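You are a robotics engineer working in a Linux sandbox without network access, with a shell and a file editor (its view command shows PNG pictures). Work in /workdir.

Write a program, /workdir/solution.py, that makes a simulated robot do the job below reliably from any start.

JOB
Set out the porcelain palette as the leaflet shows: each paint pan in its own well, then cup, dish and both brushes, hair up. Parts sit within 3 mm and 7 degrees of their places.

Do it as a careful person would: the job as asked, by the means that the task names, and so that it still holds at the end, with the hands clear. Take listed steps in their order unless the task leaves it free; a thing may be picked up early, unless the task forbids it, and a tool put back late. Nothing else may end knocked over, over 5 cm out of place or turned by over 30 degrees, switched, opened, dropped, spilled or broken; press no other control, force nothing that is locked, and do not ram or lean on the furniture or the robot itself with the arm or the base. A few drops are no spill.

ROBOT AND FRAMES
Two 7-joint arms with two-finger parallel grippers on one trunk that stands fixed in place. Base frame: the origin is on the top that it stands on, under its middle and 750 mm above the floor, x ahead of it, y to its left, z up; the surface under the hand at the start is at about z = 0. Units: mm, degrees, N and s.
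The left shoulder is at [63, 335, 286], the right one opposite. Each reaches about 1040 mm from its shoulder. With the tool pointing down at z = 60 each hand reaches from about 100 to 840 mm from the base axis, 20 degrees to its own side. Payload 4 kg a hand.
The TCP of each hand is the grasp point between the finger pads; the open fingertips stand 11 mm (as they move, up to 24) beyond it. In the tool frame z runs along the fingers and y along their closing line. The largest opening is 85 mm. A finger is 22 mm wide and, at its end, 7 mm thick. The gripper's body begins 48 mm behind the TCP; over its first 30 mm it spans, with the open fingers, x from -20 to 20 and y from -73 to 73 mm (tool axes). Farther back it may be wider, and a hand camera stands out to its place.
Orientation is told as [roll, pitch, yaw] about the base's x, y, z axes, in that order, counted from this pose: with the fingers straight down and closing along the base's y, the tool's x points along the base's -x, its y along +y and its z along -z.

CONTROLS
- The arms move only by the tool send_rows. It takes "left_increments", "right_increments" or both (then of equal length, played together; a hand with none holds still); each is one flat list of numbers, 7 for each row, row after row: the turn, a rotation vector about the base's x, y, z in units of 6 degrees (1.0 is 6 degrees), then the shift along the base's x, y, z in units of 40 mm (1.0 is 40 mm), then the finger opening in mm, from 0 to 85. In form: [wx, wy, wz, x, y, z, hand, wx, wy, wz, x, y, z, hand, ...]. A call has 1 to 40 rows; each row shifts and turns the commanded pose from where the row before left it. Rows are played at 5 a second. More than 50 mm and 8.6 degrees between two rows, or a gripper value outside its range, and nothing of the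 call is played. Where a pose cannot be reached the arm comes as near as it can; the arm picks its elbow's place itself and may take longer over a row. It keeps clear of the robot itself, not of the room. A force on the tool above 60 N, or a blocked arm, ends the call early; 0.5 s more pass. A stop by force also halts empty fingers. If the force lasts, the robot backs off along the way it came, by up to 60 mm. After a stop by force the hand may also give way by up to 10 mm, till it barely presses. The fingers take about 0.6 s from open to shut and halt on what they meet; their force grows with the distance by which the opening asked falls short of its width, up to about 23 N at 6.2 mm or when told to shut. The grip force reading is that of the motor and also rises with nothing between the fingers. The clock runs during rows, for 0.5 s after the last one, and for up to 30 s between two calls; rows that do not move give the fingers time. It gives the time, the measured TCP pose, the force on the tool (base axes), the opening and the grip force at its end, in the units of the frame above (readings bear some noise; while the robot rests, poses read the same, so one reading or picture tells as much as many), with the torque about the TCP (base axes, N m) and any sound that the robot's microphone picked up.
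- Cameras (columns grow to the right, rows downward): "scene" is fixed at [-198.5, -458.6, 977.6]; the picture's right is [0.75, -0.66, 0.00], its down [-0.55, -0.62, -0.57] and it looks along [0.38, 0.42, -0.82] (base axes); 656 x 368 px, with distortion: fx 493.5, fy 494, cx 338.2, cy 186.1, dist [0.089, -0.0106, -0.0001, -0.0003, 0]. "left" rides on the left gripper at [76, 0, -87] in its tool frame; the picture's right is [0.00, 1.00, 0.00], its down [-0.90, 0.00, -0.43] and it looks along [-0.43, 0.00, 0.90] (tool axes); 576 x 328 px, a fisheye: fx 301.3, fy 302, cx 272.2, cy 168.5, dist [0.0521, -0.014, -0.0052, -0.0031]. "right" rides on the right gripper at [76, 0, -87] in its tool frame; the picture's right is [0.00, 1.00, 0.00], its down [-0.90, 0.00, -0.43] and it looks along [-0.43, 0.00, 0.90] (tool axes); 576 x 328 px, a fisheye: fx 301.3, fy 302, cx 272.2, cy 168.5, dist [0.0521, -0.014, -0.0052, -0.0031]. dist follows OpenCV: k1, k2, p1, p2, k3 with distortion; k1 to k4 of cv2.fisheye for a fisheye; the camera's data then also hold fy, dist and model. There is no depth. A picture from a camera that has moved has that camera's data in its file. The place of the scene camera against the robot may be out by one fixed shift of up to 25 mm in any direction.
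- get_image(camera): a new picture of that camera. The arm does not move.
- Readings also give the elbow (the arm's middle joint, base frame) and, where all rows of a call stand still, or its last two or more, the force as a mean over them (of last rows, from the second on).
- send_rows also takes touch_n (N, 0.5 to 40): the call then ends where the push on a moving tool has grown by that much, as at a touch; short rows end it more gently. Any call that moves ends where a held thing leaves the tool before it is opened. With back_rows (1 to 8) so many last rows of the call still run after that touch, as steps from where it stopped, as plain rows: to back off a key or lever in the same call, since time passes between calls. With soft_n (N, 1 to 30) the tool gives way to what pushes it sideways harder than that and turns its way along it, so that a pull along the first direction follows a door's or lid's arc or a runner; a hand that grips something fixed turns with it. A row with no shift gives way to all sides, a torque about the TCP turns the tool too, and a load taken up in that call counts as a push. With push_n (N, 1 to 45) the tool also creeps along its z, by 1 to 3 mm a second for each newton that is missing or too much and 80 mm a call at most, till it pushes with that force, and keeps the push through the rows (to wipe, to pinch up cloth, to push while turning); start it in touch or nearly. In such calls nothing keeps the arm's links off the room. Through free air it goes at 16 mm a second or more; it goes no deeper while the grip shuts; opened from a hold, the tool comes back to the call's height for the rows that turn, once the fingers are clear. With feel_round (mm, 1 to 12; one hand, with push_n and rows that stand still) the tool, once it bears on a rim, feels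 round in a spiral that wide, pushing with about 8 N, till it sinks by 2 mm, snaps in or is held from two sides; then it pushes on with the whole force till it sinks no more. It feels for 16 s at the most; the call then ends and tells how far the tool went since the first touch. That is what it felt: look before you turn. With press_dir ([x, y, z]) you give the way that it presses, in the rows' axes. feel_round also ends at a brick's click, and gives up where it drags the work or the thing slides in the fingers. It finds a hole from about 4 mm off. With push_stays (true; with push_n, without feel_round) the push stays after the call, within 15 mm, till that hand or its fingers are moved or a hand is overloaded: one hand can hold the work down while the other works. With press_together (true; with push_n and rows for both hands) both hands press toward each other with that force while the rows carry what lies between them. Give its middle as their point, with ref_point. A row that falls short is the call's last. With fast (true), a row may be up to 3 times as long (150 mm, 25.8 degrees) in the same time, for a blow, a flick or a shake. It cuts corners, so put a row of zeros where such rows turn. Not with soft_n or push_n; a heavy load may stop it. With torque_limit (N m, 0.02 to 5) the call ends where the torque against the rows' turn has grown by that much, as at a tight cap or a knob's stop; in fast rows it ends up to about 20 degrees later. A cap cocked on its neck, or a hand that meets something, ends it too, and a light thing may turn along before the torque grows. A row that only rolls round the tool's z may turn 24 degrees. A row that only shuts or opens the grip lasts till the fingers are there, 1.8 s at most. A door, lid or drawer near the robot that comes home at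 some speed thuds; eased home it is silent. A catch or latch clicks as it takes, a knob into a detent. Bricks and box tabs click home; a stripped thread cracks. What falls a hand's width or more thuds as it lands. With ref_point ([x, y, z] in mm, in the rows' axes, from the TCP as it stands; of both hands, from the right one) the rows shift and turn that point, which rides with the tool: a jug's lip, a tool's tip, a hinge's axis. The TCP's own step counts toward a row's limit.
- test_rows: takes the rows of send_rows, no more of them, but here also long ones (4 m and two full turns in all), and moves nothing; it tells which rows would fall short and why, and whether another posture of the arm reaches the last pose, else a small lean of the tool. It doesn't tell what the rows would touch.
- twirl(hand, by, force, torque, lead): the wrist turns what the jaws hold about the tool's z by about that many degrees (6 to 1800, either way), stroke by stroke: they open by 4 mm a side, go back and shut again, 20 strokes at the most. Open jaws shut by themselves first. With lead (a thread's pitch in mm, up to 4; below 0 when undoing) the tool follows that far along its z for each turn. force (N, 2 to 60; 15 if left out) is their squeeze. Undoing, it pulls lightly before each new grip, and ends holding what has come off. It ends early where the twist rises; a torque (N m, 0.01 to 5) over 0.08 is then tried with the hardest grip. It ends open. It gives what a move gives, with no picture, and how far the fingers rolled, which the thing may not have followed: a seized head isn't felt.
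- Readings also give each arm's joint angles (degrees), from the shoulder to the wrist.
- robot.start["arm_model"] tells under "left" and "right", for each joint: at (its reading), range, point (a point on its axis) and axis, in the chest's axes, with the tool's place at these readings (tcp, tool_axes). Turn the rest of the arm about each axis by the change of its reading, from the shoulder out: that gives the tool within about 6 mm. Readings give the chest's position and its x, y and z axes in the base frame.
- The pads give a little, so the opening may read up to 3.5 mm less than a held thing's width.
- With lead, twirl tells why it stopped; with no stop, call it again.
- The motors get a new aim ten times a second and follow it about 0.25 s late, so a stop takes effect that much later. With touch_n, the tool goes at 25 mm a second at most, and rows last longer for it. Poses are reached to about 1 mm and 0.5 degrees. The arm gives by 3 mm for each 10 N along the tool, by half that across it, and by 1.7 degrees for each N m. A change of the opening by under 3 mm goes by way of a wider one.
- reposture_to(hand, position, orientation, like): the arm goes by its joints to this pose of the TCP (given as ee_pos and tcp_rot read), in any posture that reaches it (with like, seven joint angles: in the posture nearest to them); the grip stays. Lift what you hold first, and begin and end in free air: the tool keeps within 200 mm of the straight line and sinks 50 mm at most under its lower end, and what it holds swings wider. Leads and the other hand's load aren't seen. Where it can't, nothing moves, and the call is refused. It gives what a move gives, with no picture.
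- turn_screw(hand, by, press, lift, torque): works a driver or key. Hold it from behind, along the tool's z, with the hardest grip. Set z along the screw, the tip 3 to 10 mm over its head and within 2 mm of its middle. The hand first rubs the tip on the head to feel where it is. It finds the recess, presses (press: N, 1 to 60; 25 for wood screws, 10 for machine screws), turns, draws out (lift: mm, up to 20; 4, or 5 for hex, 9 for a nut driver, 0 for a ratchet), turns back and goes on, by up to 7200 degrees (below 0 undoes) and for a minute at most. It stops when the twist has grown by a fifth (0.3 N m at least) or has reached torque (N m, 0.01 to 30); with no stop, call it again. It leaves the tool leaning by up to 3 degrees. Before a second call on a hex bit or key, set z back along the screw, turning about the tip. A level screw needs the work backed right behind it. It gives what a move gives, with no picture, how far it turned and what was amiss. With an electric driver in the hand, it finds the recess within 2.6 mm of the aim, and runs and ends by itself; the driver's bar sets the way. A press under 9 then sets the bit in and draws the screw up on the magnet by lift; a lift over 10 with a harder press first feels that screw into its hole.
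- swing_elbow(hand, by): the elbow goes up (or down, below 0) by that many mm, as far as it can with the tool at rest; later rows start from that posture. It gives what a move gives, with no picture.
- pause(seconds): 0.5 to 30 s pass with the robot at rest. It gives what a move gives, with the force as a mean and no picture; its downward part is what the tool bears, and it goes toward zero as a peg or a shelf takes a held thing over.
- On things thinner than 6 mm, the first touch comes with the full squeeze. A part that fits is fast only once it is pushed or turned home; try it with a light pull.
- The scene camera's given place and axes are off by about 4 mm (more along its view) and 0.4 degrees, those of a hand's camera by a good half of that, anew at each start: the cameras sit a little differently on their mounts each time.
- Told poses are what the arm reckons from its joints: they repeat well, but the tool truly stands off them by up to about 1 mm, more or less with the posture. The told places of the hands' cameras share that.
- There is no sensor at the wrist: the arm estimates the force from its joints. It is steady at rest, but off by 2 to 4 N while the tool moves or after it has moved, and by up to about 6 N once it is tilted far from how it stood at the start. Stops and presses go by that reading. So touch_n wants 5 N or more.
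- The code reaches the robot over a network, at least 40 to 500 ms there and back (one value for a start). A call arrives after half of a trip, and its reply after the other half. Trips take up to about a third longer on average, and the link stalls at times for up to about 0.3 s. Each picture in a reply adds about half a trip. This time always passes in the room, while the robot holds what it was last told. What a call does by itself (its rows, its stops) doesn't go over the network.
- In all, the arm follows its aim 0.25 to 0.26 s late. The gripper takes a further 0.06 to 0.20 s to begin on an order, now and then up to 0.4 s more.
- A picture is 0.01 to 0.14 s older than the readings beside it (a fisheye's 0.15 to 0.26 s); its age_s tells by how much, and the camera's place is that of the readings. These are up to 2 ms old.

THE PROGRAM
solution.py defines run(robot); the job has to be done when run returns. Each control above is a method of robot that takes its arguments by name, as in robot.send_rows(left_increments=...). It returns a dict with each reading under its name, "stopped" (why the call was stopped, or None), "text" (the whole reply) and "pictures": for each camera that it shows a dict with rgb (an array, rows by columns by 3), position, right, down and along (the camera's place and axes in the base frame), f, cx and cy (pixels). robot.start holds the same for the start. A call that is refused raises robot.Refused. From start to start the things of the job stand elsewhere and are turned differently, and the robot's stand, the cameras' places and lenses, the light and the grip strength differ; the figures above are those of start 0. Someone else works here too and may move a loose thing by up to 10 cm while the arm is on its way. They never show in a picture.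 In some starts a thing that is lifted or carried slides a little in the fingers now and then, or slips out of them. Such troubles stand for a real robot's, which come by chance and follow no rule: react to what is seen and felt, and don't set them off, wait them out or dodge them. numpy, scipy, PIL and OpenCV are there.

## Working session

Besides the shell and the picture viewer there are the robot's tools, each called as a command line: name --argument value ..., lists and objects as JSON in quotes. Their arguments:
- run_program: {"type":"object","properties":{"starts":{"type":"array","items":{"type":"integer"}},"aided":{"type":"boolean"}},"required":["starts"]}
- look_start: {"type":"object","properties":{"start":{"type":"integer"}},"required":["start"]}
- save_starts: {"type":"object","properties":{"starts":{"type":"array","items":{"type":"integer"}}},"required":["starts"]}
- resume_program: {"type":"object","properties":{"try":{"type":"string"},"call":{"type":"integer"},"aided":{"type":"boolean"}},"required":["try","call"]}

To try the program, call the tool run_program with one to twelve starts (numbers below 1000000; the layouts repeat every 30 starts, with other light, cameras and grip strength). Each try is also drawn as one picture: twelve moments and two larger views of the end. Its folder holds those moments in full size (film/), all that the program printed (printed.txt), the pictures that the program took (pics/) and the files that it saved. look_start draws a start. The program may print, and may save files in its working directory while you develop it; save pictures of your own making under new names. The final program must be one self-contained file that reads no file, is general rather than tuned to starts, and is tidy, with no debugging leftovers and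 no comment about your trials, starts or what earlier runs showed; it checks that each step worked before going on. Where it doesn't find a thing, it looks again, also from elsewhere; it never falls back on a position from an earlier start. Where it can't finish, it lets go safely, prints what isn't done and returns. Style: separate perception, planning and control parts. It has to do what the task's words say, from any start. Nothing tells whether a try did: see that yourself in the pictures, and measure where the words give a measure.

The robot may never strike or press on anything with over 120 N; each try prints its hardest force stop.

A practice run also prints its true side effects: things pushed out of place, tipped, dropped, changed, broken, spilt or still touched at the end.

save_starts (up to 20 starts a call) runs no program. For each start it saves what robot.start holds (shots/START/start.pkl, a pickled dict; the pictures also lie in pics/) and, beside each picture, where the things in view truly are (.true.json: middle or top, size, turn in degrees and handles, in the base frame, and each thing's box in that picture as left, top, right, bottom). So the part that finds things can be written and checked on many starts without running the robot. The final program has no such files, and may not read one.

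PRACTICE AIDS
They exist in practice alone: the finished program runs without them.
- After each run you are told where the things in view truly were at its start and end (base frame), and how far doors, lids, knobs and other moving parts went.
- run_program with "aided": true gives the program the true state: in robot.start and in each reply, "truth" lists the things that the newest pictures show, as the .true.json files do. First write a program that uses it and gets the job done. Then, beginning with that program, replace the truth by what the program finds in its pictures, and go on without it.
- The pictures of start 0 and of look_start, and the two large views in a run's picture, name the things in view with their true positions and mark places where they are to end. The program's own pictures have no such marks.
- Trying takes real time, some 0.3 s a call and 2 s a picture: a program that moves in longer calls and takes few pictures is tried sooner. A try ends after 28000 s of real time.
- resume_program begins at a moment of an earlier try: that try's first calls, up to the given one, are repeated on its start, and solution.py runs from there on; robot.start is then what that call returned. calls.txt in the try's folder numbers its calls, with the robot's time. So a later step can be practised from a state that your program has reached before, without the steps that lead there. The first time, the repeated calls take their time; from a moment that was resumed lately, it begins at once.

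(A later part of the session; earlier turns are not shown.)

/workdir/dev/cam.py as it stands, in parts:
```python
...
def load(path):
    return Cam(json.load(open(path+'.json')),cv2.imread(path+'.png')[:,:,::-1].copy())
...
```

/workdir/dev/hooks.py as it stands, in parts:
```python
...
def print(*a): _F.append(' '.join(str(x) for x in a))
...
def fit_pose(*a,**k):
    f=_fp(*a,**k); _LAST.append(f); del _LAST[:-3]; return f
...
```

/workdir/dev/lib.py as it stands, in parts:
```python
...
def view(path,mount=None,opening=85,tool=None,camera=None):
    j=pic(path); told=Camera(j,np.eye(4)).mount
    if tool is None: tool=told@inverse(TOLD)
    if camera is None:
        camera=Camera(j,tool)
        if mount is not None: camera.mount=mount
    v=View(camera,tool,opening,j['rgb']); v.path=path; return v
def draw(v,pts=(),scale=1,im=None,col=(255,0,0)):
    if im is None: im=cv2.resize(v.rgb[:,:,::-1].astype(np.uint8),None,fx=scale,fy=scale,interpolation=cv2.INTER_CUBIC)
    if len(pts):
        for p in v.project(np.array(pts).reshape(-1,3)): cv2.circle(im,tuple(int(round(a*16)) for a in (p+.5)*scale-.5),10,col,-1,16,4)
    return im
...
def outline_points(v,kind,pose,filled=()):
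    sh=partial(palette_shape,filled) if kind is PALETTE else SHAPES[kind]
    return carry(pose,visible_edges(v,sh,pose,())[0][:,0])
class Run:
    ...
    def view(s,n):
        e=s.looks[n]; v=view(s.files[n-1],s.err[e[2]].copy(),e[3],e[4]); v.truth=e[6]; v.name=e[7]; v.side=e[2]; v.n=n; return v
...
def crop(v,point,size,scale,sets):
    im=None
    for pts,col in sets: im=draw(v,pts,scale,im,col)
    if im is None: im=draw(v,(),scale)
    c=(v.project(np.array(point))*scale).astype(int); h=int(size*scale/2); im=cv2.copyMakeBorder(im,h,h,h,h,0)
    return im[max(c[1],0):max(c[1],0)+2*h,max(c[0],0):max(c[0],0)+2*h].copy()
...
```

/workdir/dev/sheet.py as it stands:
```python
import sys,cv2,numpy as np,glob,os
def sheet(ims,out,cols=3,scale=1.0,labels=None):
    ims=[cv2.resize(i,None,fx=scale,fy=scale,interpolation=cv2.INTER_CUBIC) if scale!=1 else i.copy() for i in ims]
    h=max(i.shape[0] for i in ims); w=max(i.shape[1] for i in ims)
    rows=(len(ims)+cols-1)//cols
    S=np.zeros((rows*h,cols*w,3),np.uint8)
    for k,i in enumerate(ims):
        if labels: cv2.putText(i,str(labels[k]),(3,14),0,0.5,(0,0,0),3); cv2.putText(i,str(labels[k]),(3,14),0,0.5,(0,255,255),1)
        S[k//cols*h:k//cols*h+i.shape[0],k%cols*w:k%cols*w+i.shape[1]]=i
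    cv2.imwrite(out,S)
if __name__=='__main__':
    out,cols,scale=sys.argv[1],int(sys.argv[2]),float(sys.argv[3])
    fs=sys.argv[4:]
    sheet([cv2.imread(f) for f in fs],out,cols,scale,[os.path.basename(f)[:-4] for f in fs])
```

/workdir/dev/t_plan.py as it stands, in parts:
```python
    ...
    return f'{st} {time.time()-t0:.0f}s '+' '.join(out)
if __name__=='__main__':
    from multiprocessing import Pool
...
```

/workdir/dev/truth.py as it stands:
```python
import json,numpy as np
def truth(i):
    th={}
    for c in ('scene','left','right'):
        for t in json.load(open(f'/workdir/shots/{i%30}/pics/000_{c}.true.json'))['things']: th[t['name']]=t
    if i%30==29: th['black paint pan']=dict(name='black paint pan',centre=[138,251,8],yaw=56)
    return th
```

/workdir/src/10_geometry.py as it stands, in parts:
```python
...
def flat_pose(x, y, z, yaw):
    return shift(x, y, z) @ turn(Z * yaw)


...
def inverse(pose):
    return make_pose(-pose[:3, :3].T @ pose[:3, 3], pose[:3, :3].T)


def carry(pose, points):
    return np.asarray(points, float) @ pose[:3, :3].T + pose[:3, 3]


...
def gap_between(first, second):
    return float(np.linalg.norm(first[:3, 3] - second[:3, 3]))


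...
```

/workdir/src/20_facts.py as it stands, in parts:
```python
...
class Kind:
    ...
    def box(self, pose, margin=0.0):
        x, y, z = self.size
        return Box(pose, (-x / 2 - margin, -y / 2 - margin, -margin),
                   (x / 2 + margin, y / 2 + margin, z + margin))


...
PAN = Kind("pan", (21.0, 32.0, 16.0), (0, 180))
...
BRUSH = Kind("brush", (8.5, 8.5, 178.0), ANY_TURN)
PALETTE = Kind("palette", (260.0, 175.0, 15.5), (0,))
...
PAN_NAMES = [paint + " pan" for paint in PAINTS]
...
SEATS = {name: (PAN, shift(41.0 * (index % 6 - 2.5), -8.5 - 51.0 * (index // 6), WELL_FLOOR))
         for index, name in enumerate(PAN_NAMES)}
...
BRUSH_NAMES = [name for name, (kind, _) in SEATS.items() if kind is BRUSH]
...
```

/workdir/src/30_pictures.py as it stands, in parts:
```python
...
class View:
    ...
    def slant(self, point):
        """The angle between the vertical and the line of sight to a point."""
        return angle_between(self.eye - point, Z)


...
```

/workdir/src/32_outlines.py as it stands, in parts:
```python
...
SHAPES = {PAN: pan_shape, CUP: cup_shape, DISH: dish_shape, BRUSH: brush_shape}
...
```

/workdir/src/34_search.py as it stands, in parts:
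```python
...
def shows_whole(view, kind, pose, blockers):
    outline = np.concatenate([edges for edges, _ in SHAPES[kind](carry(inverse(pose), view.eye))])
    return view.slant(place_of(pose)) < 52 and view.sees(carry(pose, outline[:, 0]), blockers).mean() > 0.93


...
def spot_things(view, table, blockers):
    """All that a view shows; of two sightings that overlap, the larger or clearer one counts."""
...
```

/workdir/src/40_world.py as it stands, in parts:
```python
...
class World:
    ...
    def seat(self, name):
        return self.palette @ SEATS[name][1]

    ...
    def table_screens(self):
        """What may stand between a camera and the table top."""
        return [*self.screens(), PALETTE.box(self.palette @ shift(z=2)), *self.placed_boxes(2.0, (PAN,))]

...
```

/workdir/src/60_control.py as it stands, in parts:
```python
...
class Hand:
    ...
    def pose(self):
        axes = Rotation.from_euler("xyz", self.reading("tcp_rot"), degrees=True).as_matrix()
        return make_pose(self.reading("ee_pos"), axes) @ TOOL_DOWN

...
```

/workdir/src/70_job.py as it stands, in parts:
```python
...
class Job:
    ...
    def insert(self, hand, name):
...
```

```bash
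cd /workdir && cat > dev/t_x.py <<'E'
from lib import *
r=Run('010_start11'); r0=Run('010_start0')
ims=[draw(r.view(n),outline_points(r.view(n),PALETTE,r.room[2]),1) for n in (12,16,17)]+[draw(r0.view(n)) for n in (19,20,23,32,33,35)]
cv2.imwrite('view/a.png',np.vstack([np.hstack(ims[i:i+3]) for i in range(0,9,3)]))
print([ (t['name'],t['centre']) for t in r0.looks[19][6]], [ (t['name'],t['centre']) for t in r.looks[16][6] if 'pale' in t['name']])
E
python3 dev/t_x.py
```

```text
[('porcelain palette', [374.0, -24.0, 23.0]), ('yellow paint pan', [134.0, -196.0, 8.0]), ('orange paint pan', [180.0, 78.0, 8.0]), ('red paint pan', [224.0, -80.0, 8.0]), ('pink paint pan', [434.0, 258.0, 8.0]), ('purple paint pan', [272.0, 207.0, 8.0]), ('blue paint pan', [357.0, -258.0, 8.0]), ('teal paint pan', [396.0, 193.0, 8.0]), ('green paint pan', [443.0, -467.0, 8.0]), ('ochre paint pan', [224.0, -169.0, 8.0]), ('brown paint pan', [439.0, -212.0, 8.0]), ('grey paint pan', [449.0, 154.0, 8.0]), ('black paint pan', [76.0, 241.0, 8.0]), ('water cup', [431.0, 393.0, 25.0]), ('mixing dish', [326.0, 269.0, 10.0]), ('red mop brush', [360.0, -406.0, 20.0])] [('porcelain palette', [319.0, 38.0, 23.0])]
```

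View /workdir/view/a.png

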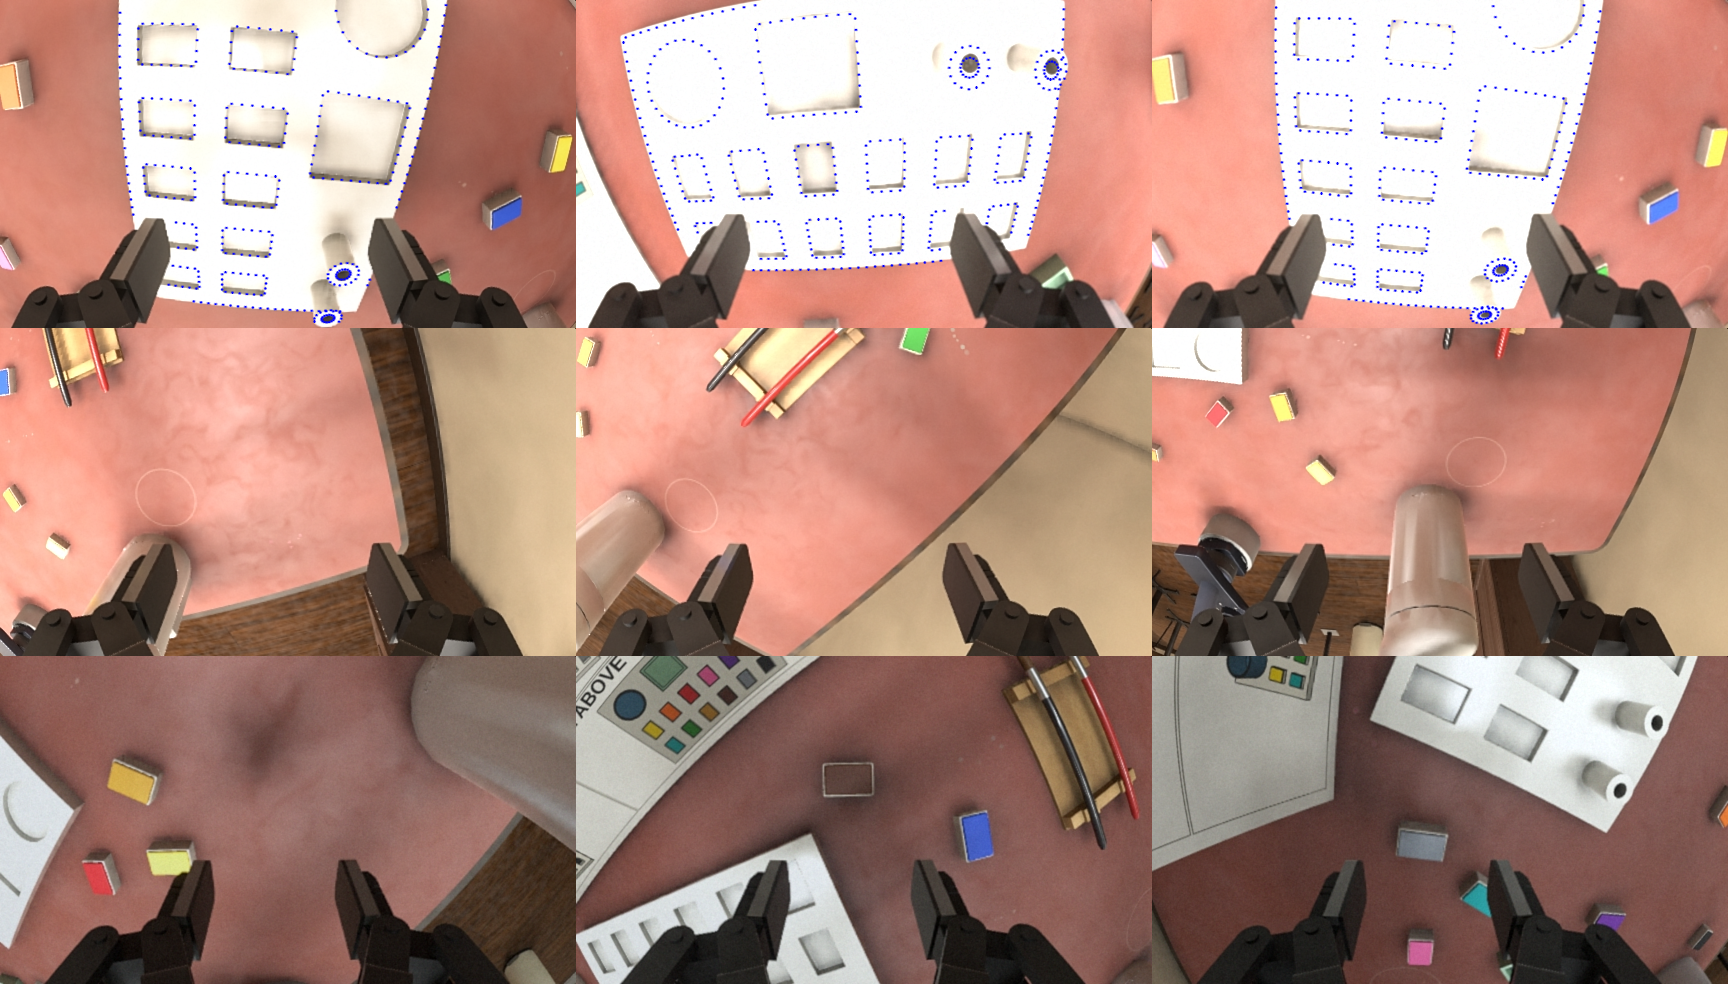

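```bash
cd /workdir && cat > dev/t_reg.py <<'E'
from lib import *
from multiprocessing import Pool
def tname(t):
    n=t['name']
    return n.replace(' paint','') if 'pan' in n else 'cup' if 'cup' in n else 'dish' if 'dish' in n else n.split()[0]+' brush' if 'brush' in n else 'palette' if 'palette' in n else n
def tpose(t):
    k=SEATS[tname(t)][0]; c=np.array(t['centre'],float)
    if k is BRUSH: return None
    return flat_pose(c[0],c[1],c[2]-k.size[2]/2,t['yaw'])
def world_at(r,v):
    w=World(r.room[0],r.room[1],r.room[2]); T={tname(t):t for t in v.truth or ()}
    if 'palette' in T and np.linalg.norm(np.array(T['palette']['centre'][:2])-w.palette[:2,3])>4:
        w.palette=flat_pose(*T['palette']['centre'][:2],0,T['palette']['yaw'])
    w.placed=[n for n in SEATS if n in T and np.linalg.norm(np.array(T[n]['centre'][:2])-w.seat(n)[:2,3])<6]
    return w,T
def one(d):
    r=Run(d); out=[]; stats=np.zeros(4,int)
    for n,l in r.looks.items():
        if l[3]<25 or not l[6]: continue
        v=r.view(n); w,T=world_at(r,v); sc=w.table_screens()
        S=spot_things(v,w.table,sc); used=set()
        for name,t in T.items():
            if name not in SEATS or name in w.placed: continue
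            k=SEATS[name][0]; c=np.array(t['centre'],float)
            m=[s for s in S if s.kind is k and np.linalg.norm(carry(s.pose,Z*k.size[2]/2)[:2]-c[:2])<8]
            used|={id(s) for s in m}
            if k is BRUSH or c[2]>k.size[2]/2+2: continue
            p=tpose(t)
            others=[SEATS[o][0].box(tpose(u)) for o,u in T.items() if o!=name and o in SEATS and 'brush' not in o]
            if gap_between(v.pose,p)<330 and v.slant(c)<45 and shows_whole(v,k,p,sc+others):
                stats[0]+=1
                if not m: stats[1]+=1; out.append(f'{d} {n} MISS {name} {gap_between(v.pose,p):.0f} slant {v.slant(c):.0f}')
            if m and k is PAN and PAN_NAMES[m[0].misfits.argmin()]!=name:
                stats[3]+=1; out.append(f'{d} {n} COLOUR {name} as {PAN_NAMES[m[0].misfits.argmin()]} {m[0].misfits[PAN_NAMES.index(name)]:.2f} d {m[0].distance:.0f}')
        for s in S:
            if id(s) not in used and not (s.kind is BRUSH and s.name not in T): stats[2]+=1; out.append(f'{d} {n} GHOST {s.kind.name} {s.pose[:2,3].round()} {s.strength:.2f} d {s.distance:.0f}')
    return out,stats
if __name__=='__main__':
    ds=[d.split('/')[-1] for a in sys.argv[1:] for d in sorted(glob.glob(f'/workdir/runs/{a}*'))]
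    with Pool(2) as p: R=p.map(one,ds,1)
    for o,s in R: [print(x) for x in o[:14]]
    print('expected, missed, ghosts, colour',sum(s for o,s in R))
E
python3 -c "
import sys; sys.path.insert(0,'dev')
from lib import *
print(Run('010_start0').looks[19][6][1])"; time python3 dev/t_reg.py 010
```

```text
{'name': 'yellow paint pan', 'centre': [134.0, -196.0, 8.0], 'size': [21.0, 32.0, 16.0], 'yaw': -58.0, 'tilt': 0, 'foot_top_z': [0.0, 16.0]}
010_start0 6 COLOUR orange pan as ochre pan 0.99 d 634
010_start0 10 COLOUR yellow pan as orange pan 0.03 d 490
010_start0 10 COLOUR ochre pan as yellow pan 0.12 d 468
010_start0 11 GHOST pan [199.  68.] 0.51 d 374
010_start0 11 GHOST pan [450. 131.] 0.48 d 325
010_start0 12 GHOST pan [ 366. -237.] 0.53 d 286
010_start0 15 COLOUR orange pan as ochre pan 0.33 d 311
010_start0 15 GHOST pan [272. 182.] 0.53 d 357
010_start0 18 GHOST pan [201.  71.] 0.51 d 339
010_start0 19 COLOUR yellow pan as pink pan 0.49 d 477
010_start0 19 COLOUR ochre pan as orange pan 0.19 d 488
010_start0 19 GHOST pan [ 225. -191.] 0.49 d 472
010_start0 19 GHOST pan [ 143. -216.] 0.47 d 461
010_start0 19 GHOST pan [ 283. -405.] 0.46 d 341
010_start10 10 COLOUR yellow pan as orange pan 0.10 d 491
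010_start10 12 GHOST pan [388. -55.] 0.47 d 262
010_start10 13 GHOST pan [438.  22.] 0.50 d 259
010_start10 15 GHOST pan [183. 256.] 0.59 d 341
010_start10 17 GHOST pan [387. -54.] 0.51 d 280
010_start10 18 GHOST pan [188. 261.] 0.47 d 338
010_start10 23 GHOST pan [267. 443.] 0.50 d 292
010_start10 72 GHOST pan [489. 342.] 0.55 d 133
010_start11 1 COLOUR grey pan as pink pan 0.00 d 430
010_start11 2 COLOUR grey pan as pink pan 0.00 d 501
010_start11 5 COLOUR grey pan as pink pan 0.00 d 420
010_start11 6 COLOUR yellow pan as orange pan 0.12 d 447
010_start11 10 COLOUR yellow pan as grey pan 0.56 d 439
010_start11 10 COLOUR ochre pan as yellow pan 0.10 d 486
010_start11 11 COLOUR orange pan as ochre pan 0.31 d 332
010_start11 11 GHOST pan [390. 264.] 0.53 d 373
010_start11 12 GHOST pan [376. 195.] 0.52 d 237
010_start11 12 GHOST pan [ 328. -174.] 0.52 d 280
010_start11 12 GHOST pan [ 292. -137.] 0.50 d 264
010_start11 14 GHOST pan [463. 281.] 0.64 d 364
010_start11 17 GHOST pan [ 331. -173.] 0.51 d 280
010_start11 17 GHOST pan [377. 193.] 0.51 d 233
010_start3 11 GHOST pan [ 205. -107.] 0.65 d 365
010_start3 14 GHOST pan [528. 239.] 0.51 d 339
010_start3 18 GHOST pan [272. 160.] 0.48 d 284
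010_start3 19 COLOUR yellow pan as orange pan 0.05 d 204
010_start3 26 GHOST pan [419. 301.] 0.47 d 267
010_start3 27 GHOST pan [ 450. -276.] 0.45 d 264
010_start3 39 GHOST pan [ 203. -113.] 0.52 d 289
010_start3 42 GHOST pan [ 452. -276.] 0.54 d 306
010_start5 8 GHOST pan [448. 193.] 0.51 d 488
010_start5 14 GHOST pan [ 416. -320.] 0.48 d 365
010_start5 17 GHOST pan [ 420. -316.] 0.45 d 250
010_start8 2 COLOUR pink pan as grey pan 0.09 d 453
010_start8 5 COLOUR yellow pan as grey pan 0.61 d 609
010_start8 13 GHOST pan [192. -34.] 0.48 d 250
010_start8 16 GHOST pan [220.  54.] 0.46 d 224
010_start8 17 GHOST pan [225.  58.] 0.55 d 267
010_start8 18 GHOST pan [194. -33.] 0.53 d 363
010_start8 18 GHOST pan [189. 137.] 0.49 d 336
010_start8 22 GHOST pan [183. 139.] 0.58 d 304
010_start8 23 GHOST pan [184. 141.] 0.50 d 236
010_start8 30 GHOST pan [223.  59.] 0.50 d 283
010_start8 35 GHOST pan [183. 144.] 0.46 d 249
010_start8 59 MISS black pan 244 slant 41
expected, missed, ghosts, colour [194   1  55  23]
real	1m4.887s
user	1m45.023s
sys	0m6.576s
```

```bash
cd /workdir && cat > dev/t_x.py <<'E'
from t_reg import *
ims=[]
for d,ns in (('010_start0',(11,12,15,18,19)),('010_start10',(12,13,15,23,72)),('010_start11',(11,12,14)),('010_start3',(11,14,18,26,27)),('010_start8',(13,17,18,22))):
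    r=Run(d)
    for n in ns:
        v=r.view(n); w,T=world_at(r,v)
        for s in spot_things(v,w.table,w.table_screens()):
            if s.kind is PAN and min(np.linalg.norm(s.pose[:2,3]-t['centre'][:2]) for t in T.values())>8:
                ims.append(crop(v,s.pose[:3,3],70,3,[(outline_points(v,PAN,s.pose)[::2],(255,0,0))]))
ims=ims[:32]; ims+=[ims[0]*0]*(-len(ims)%8)
cv2.imwrite('view/a.png',np.vstack([np.hstack(ims[i:i+8]) for i in range(0,len(ims),8)]))
E
python3 dev/t_x.py
```

```text
(no output)
```

View /workdir/view/a.png

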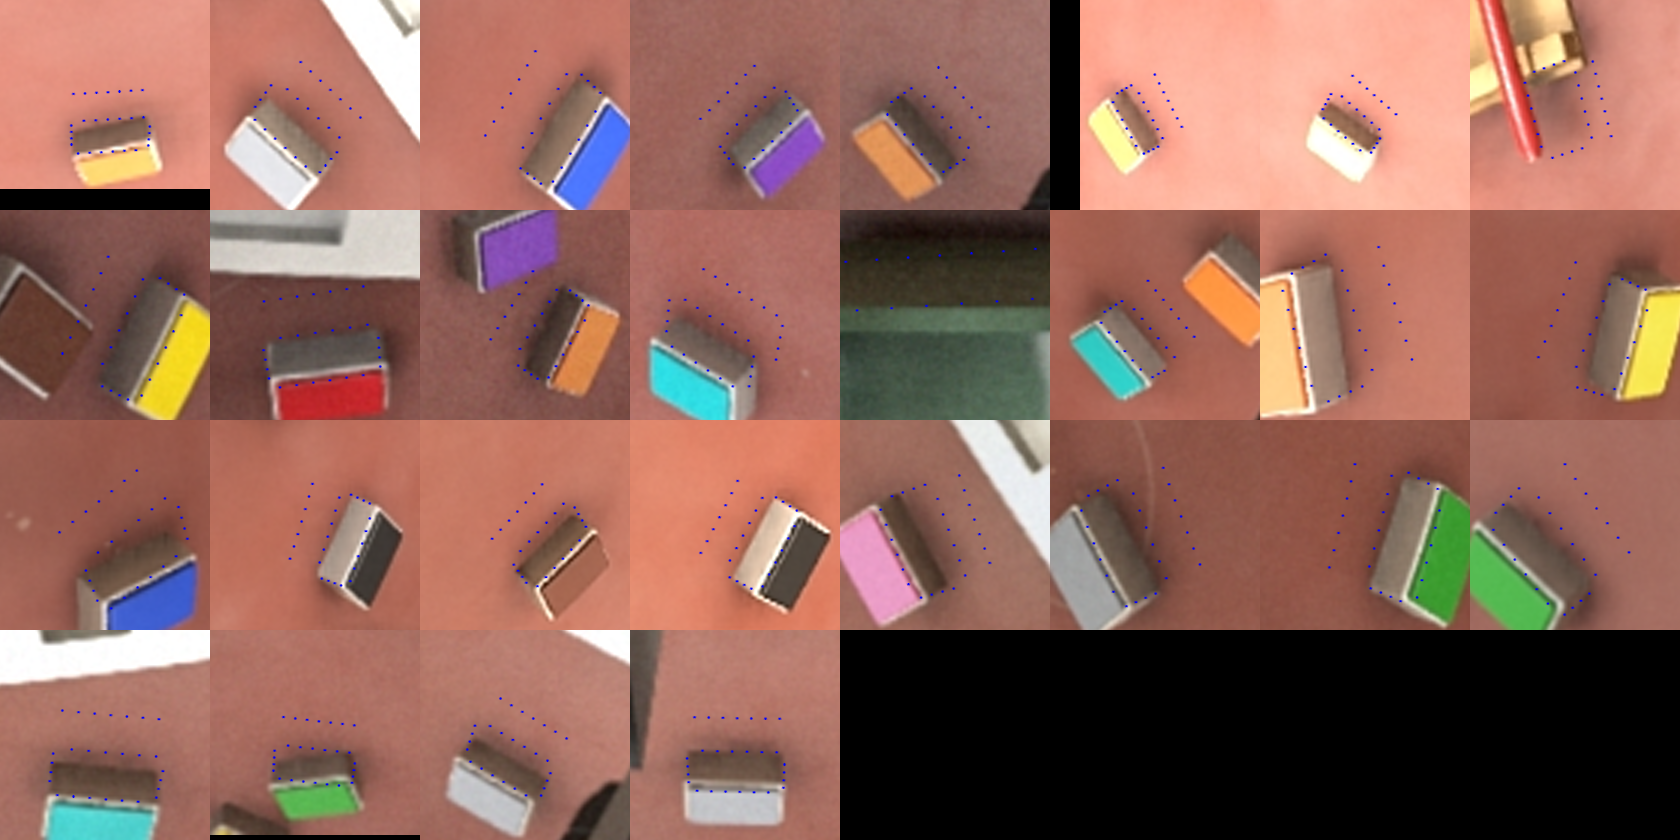

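```bash
cd /workdir && cat > dev/t_x.py <<'E'
from t_reg import *
def one(d):
    r=Run(d); out=[]
    for n,l in r.looks.items():
        if l[3]<25 or not l[6]: continue
        v=r.view(n); w,T=world_at(r,v); sc=w.table_screens()
        for s in spot_things(v,w.table,sc):
            if s.kind is BRUSH: continue
            real=min(np.linalg.norm(s.pose[:2,3]-t['centre'][:2]) for t in T.values())<8
            sh=SHAPES[s.kind]; tiny=(.3,.3,.01,.01,.01,.3)
            f=fit_pose(v,sh,s.pose,tiny,(2,),sc)
            foot=fit_pose(v,lambda eye:sh(eye)[-1:],s.pose,(1,1,.01,.01,.01,1),(3,),sc)
            top=fit_pose(v,lambda eye:sh(eye)[:1],s.pose,(1,1,.01,.01,.01,1),(3,),sc)
            out.append((real,s.kind is PAN,s.strength,f.support,foot.agreeing,foot.in_view,top.support,s.distance,v.slant(s.pose[:3,3])))
    return out
with Pool(2) as p: R=np.array(sum(p.map(one,[f'010_start{s}' for s in (0,3,5,8,10,11)],1),[]),float)
np.save('/tmp/R.npy',R)
E
python3 dev/t_x.py; python3 -c "
import numpy as np
np.set_printoptions(suppress=True,precision=2,linewidth=200)
R=np.load('/tmp/R.npy'); q=(0,1,2,5,10,25,50,75,90,100)
for real in (1,0):
    S=R[R[:,0]==real]; F=S[S[:,5]>3]; print('real',real,len(S),len(F))
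    print('strength',np.percentile(S[:,2],q)); print('support',np.percentile(S[:,3],q)); print('foot',np.percentile(F[:,4]/F[:,5],q)); print('top',np.percentile(S[:,6],q)); print('slant',np.percentile(S[:,8],q))
S=R[(R[:,0]==0)]; print(S[(S[:,5]<4)|(S[:,4]>0.3*S[:,5])])
"
```

```text
multiprocessing.pool.RemoteTraceback: 
"""
Traceback (most recent call last):
  File "/workdir/dev/t_x.py", line 12, in one
    foot=fit_pose(v,lambda eye:sh(eye)[-1:],s.pose,(1,1,.01,.01,.01,1),(3,),sc)
  File "<string>", line 542, in fit_pose
  File "<string>", line 516, in fit_edges
  File "<string>", line 472, in __init__
  File "<string>", line 463, in visible_edges
IndexError: too many indices for array: array is 1-dimensional, but 2 were indexed
"""

The above exception was the direct cause of the following exception:

Traceback (most recent call last):
  File "/workdir/dev/t_x.py", line 16, in <module>
    with Pool(2) as p: R=np.array(sum(p.map(one,[f'010_start{s}' for s in (0,3,5,8,10,11)],1),[]),float)
                                      ~~~~~^^^^^^^^^^^^^^^^^^^^^^^^^^^^^^^^^^^^^^^^^^^^^^^^^^
IndexError: too many indices for array: array is 1-dimensional, but 2 were indexed
Traceback (most recent call last):
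  File "<string>", line 4, in <module>
    R=np.load('/tmp/R.npy'); q=(0,1,2,5,10,25,50,75,90,100)
FileNotFoundError: [Errno 2] No such file or directory: '/tmp/R.npy'
```

```bash
cd /workdir && cat > dev/t_x.py <<'E'
from t_reg import *
for s in (0,3,5,8,10):
    r=Run(f'010_start{s}')
    for n,l in r.looks.items():
        if l[7] and 'brush' in l[7]:
            T={tname(t):t for t in l[6] or ()}
            for b in BRUSH_NAMES:
                if b in T and T[b]['centre'][2]>90:
                    p=T.get('palette'); print(s,n,b,T[b]['centre'],T[b]['tilt'],T[b]['foot_top_z'],p and carry(inverse(flat_pose(*p['centre'][:2],0,p['yaw'])),T[b]['centre']),p and p['yaw'])
r=Run('010_start8'); v=r.view(86); v2=r.view(83); r3=Run('010_start10'); v3=r3.view(82); v4=Run('010_start0').view(113)
cv2.imwrite('view/a.png',np.vstack([np.hstack([draw(v,(),1.5),draw(v2,(),1.5)]),np.hstack([draw(v3,(),1.5),draw(v4,(),1.5)])]))
E
python3 dev/t_x.py
```

```text
0 91 red brush [337.0, 43.0, 144.0] 0 [55.0, 233.0] [ 55.14  53.08 144.  ] 75.0
0 92 red brush [338.0, 43.0, 149.0] 2 [60.0, 238.0] [ 55.4   52.11 149.  ] 75.0
0 93 red brush [337.0, 42.0, 149.0] 2 [60.0, 238.0] [ 54.17  52.82 149.  ] 75.0
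0 94 red brush [338.0, 43.0, 105.0] 0 [16.0, 194.0] [ 55.4   52.11 105.  ] 75.0
0 95 red brush [338.0, 43.0, 105.0] 0 [16.0, 194.0] [ 55.4   52.11 105.  ] 75.0
0 96 red brush [338.0, 43.0, 105.0] 0 [16.0, 194.0] [ 55.4   52.11 105.  ] 75.0
0 97 red brush [338.0, 43.0, 105.0] 0 [16.0, 194.0] [ 55.4   52.11 105.  ] 75.0
0 98 red brush [338.0, 43.0, 105.0] 0 [16.0, 194.0] [ 55.4   52.11 105.  ] 75.0
0 99 red brush [338.0, 43.0, 105.0] 0 [16.0, 194.0] [ 55.4   52.11 105.  ] 75.0
0 100 red brush [338.0, 43.0, 105.0] 0 [16.0, 194.0] [ 55.4   52.11 105.  ] 75.0
0 101 red brush [338.0, 43.0, 105.0] 0 [16.0, 194.0] [ 55.4   52.11 105.  ] 75.0
0 102 red brush [338.0, 43.0, 105.0] 0 [16.0, 194.0] [ 55.4   52.11 105.  ] 75.0
0 103 red brush [338.0, 43.0, 105.0] 0 [16.0, 194.0] [ 55.4   52.11 105.  ] 75.0
0 104 red brush [338.0, 43.0, 105.0] 0 [16.0, 194.0] [ 55.4   52.11 105.  ] 75.0
0 105 red brush [338.0, 43.0, 105.0] 0 [16.0, 194.0] [ 55.4   52.11 105.  ] 75.0
0 106 red brush [338.0, 43.0, 105.0] 0 [16.0, 194.0] [ 55.4   52.11 105.  ] 75.0
0 107 red brush [338.0, 43.0, 105.0] 0 [16.0, 194.0] [ 55.4   52.11 105.  ] 75.0
0 108 red brush [338.0, 43.0, 105.0] 0 [16.0, 194.0] [ 55.4   52.11 105.  ] 75.0
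0 109 red brush [338.0, 43.0, 105.0] 0 [16.0, 194.0] [ 55.4   52.11 105.  ] 75.0
0 110 red brush [338.0, 43.0, 105.0] 0 [16.0, 194.0] [ 55.4   52.11 105.  ] 75.0
0 111 red brush [338.0, 43.0, 105.0] 0 [16.0, 194.0] [ 55.4   52.11 105.  ] 75.0
0 112 red brush [338.0, 43.0, 105.0] 0 [16.0, 194.0] [ 55.4   52.11 105.  ] 75.0
0 113 red brush [338.0, 43.0, 105.0] 0 [16.0, 194.0] [ 55.4   52.11 105.  ] 75.0
3 82 red brush [439.0, 5.0, 144.0] 0 [55.0, 233.0] [ 56.1   51.99 144.  ] -91.0
3 83 red brush [438.0, 4.0, 105.0] 0 [16.0, 194.0] [ 57.12  51.   105.  ] -91.0
3 84 red brush [438.0, 4.0, 105.0] 0 [16.0, 194.0] [ 57.12  51.   105.  ] -91.0
3 85 red brush [438.0, 4.0, 105.0] 0 [16.0, 194.0] [ 57.12  51.   105.  ] -91.0
3 86 red brush [438.0, 4.0, 105.0] 0 [16.0, 194.0] [ 57.12  51.   105.  ] -91.0
3 87 red brush [437.0, 4.0, 105.0] 0 [16.0, 194.0] [ 57.14  50.   105.  ] -91.0
5 79 red brush [421.0, -196.0, 143.0] 0 [54.0, 232.0] [ 56.  51. 143.] -90.0
5 80 red brush [423.0, -197.0, 105.0] 2 [16.0, 194.0] [ 57.  53. 105.] -90.0
5 81 red brush [423.0, -197.0, 105.0] 2 [16.0, 194.0] [ 57.  53. 105.] -90.0
8 81 red brush [416.0, 9.0, 145.0] 0 [56.0, 234.0] [ 54.74  51.27 145.  ] -80.0
8 82 red brush [414.0, 6.0, 105.0] 3 [16.0, 194.0] [ 57.34  48.78 105.  ] -80.0
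8 83 red brush [414.0, 6.0, 105.0] 3 [16.0, 194.0] [ 57.34  48.78 105.  ] -80.0
8 84 red brush [414.0, 6.0, 105.0] 3 [16.0, 194.0] [ 57.34  48.78 105.  ] -80.0
8 85 red brush [414.0, 6.0, 105.0] 3 [16.0, 194.0] [ 57.34  48.78 105.  ] -80.0
8 85 black brush [424.0, -36.0, 145.0] 0 [56.0, 234.0] [100.44  51.34 145.  ] -80.0
8 86 red brush [414.0, 6.0, 105.0] 3 [16.0, 194.0] [ 57.34  48.78 105.  ] -80.0
10 77 red brush [330.0, 80.0, 144.0] 0 [55.0, 233.0] [ 55.69  51.34 144.  ] -175.0
10 78 red brush [330.0, 79.0, 105.0] 0 [16.0, 194.0] [ 55.77  52.34 105.  ] -175.0
10 79 red brush [330.0, 79.0, 105.0] 0 [16.0, 194.0] [ 55.77  52.34 105.  ] -175.0
10 80 red brush [330.0, 79.0, 105.0] 0 [16.0, 194.0] [ 55.77  52.34 105.  ] -175.0
10 81 red brush [330.0, 79.0, 105.0] 0 [16.0, 194.0] [ 55.77  52.34 105.  ] -175.0
10 82 red brush [330.0, 80.0, 105.0] 0 [16.0, 194.0] [ 55.69  51.34 105.  ] -175.0
```

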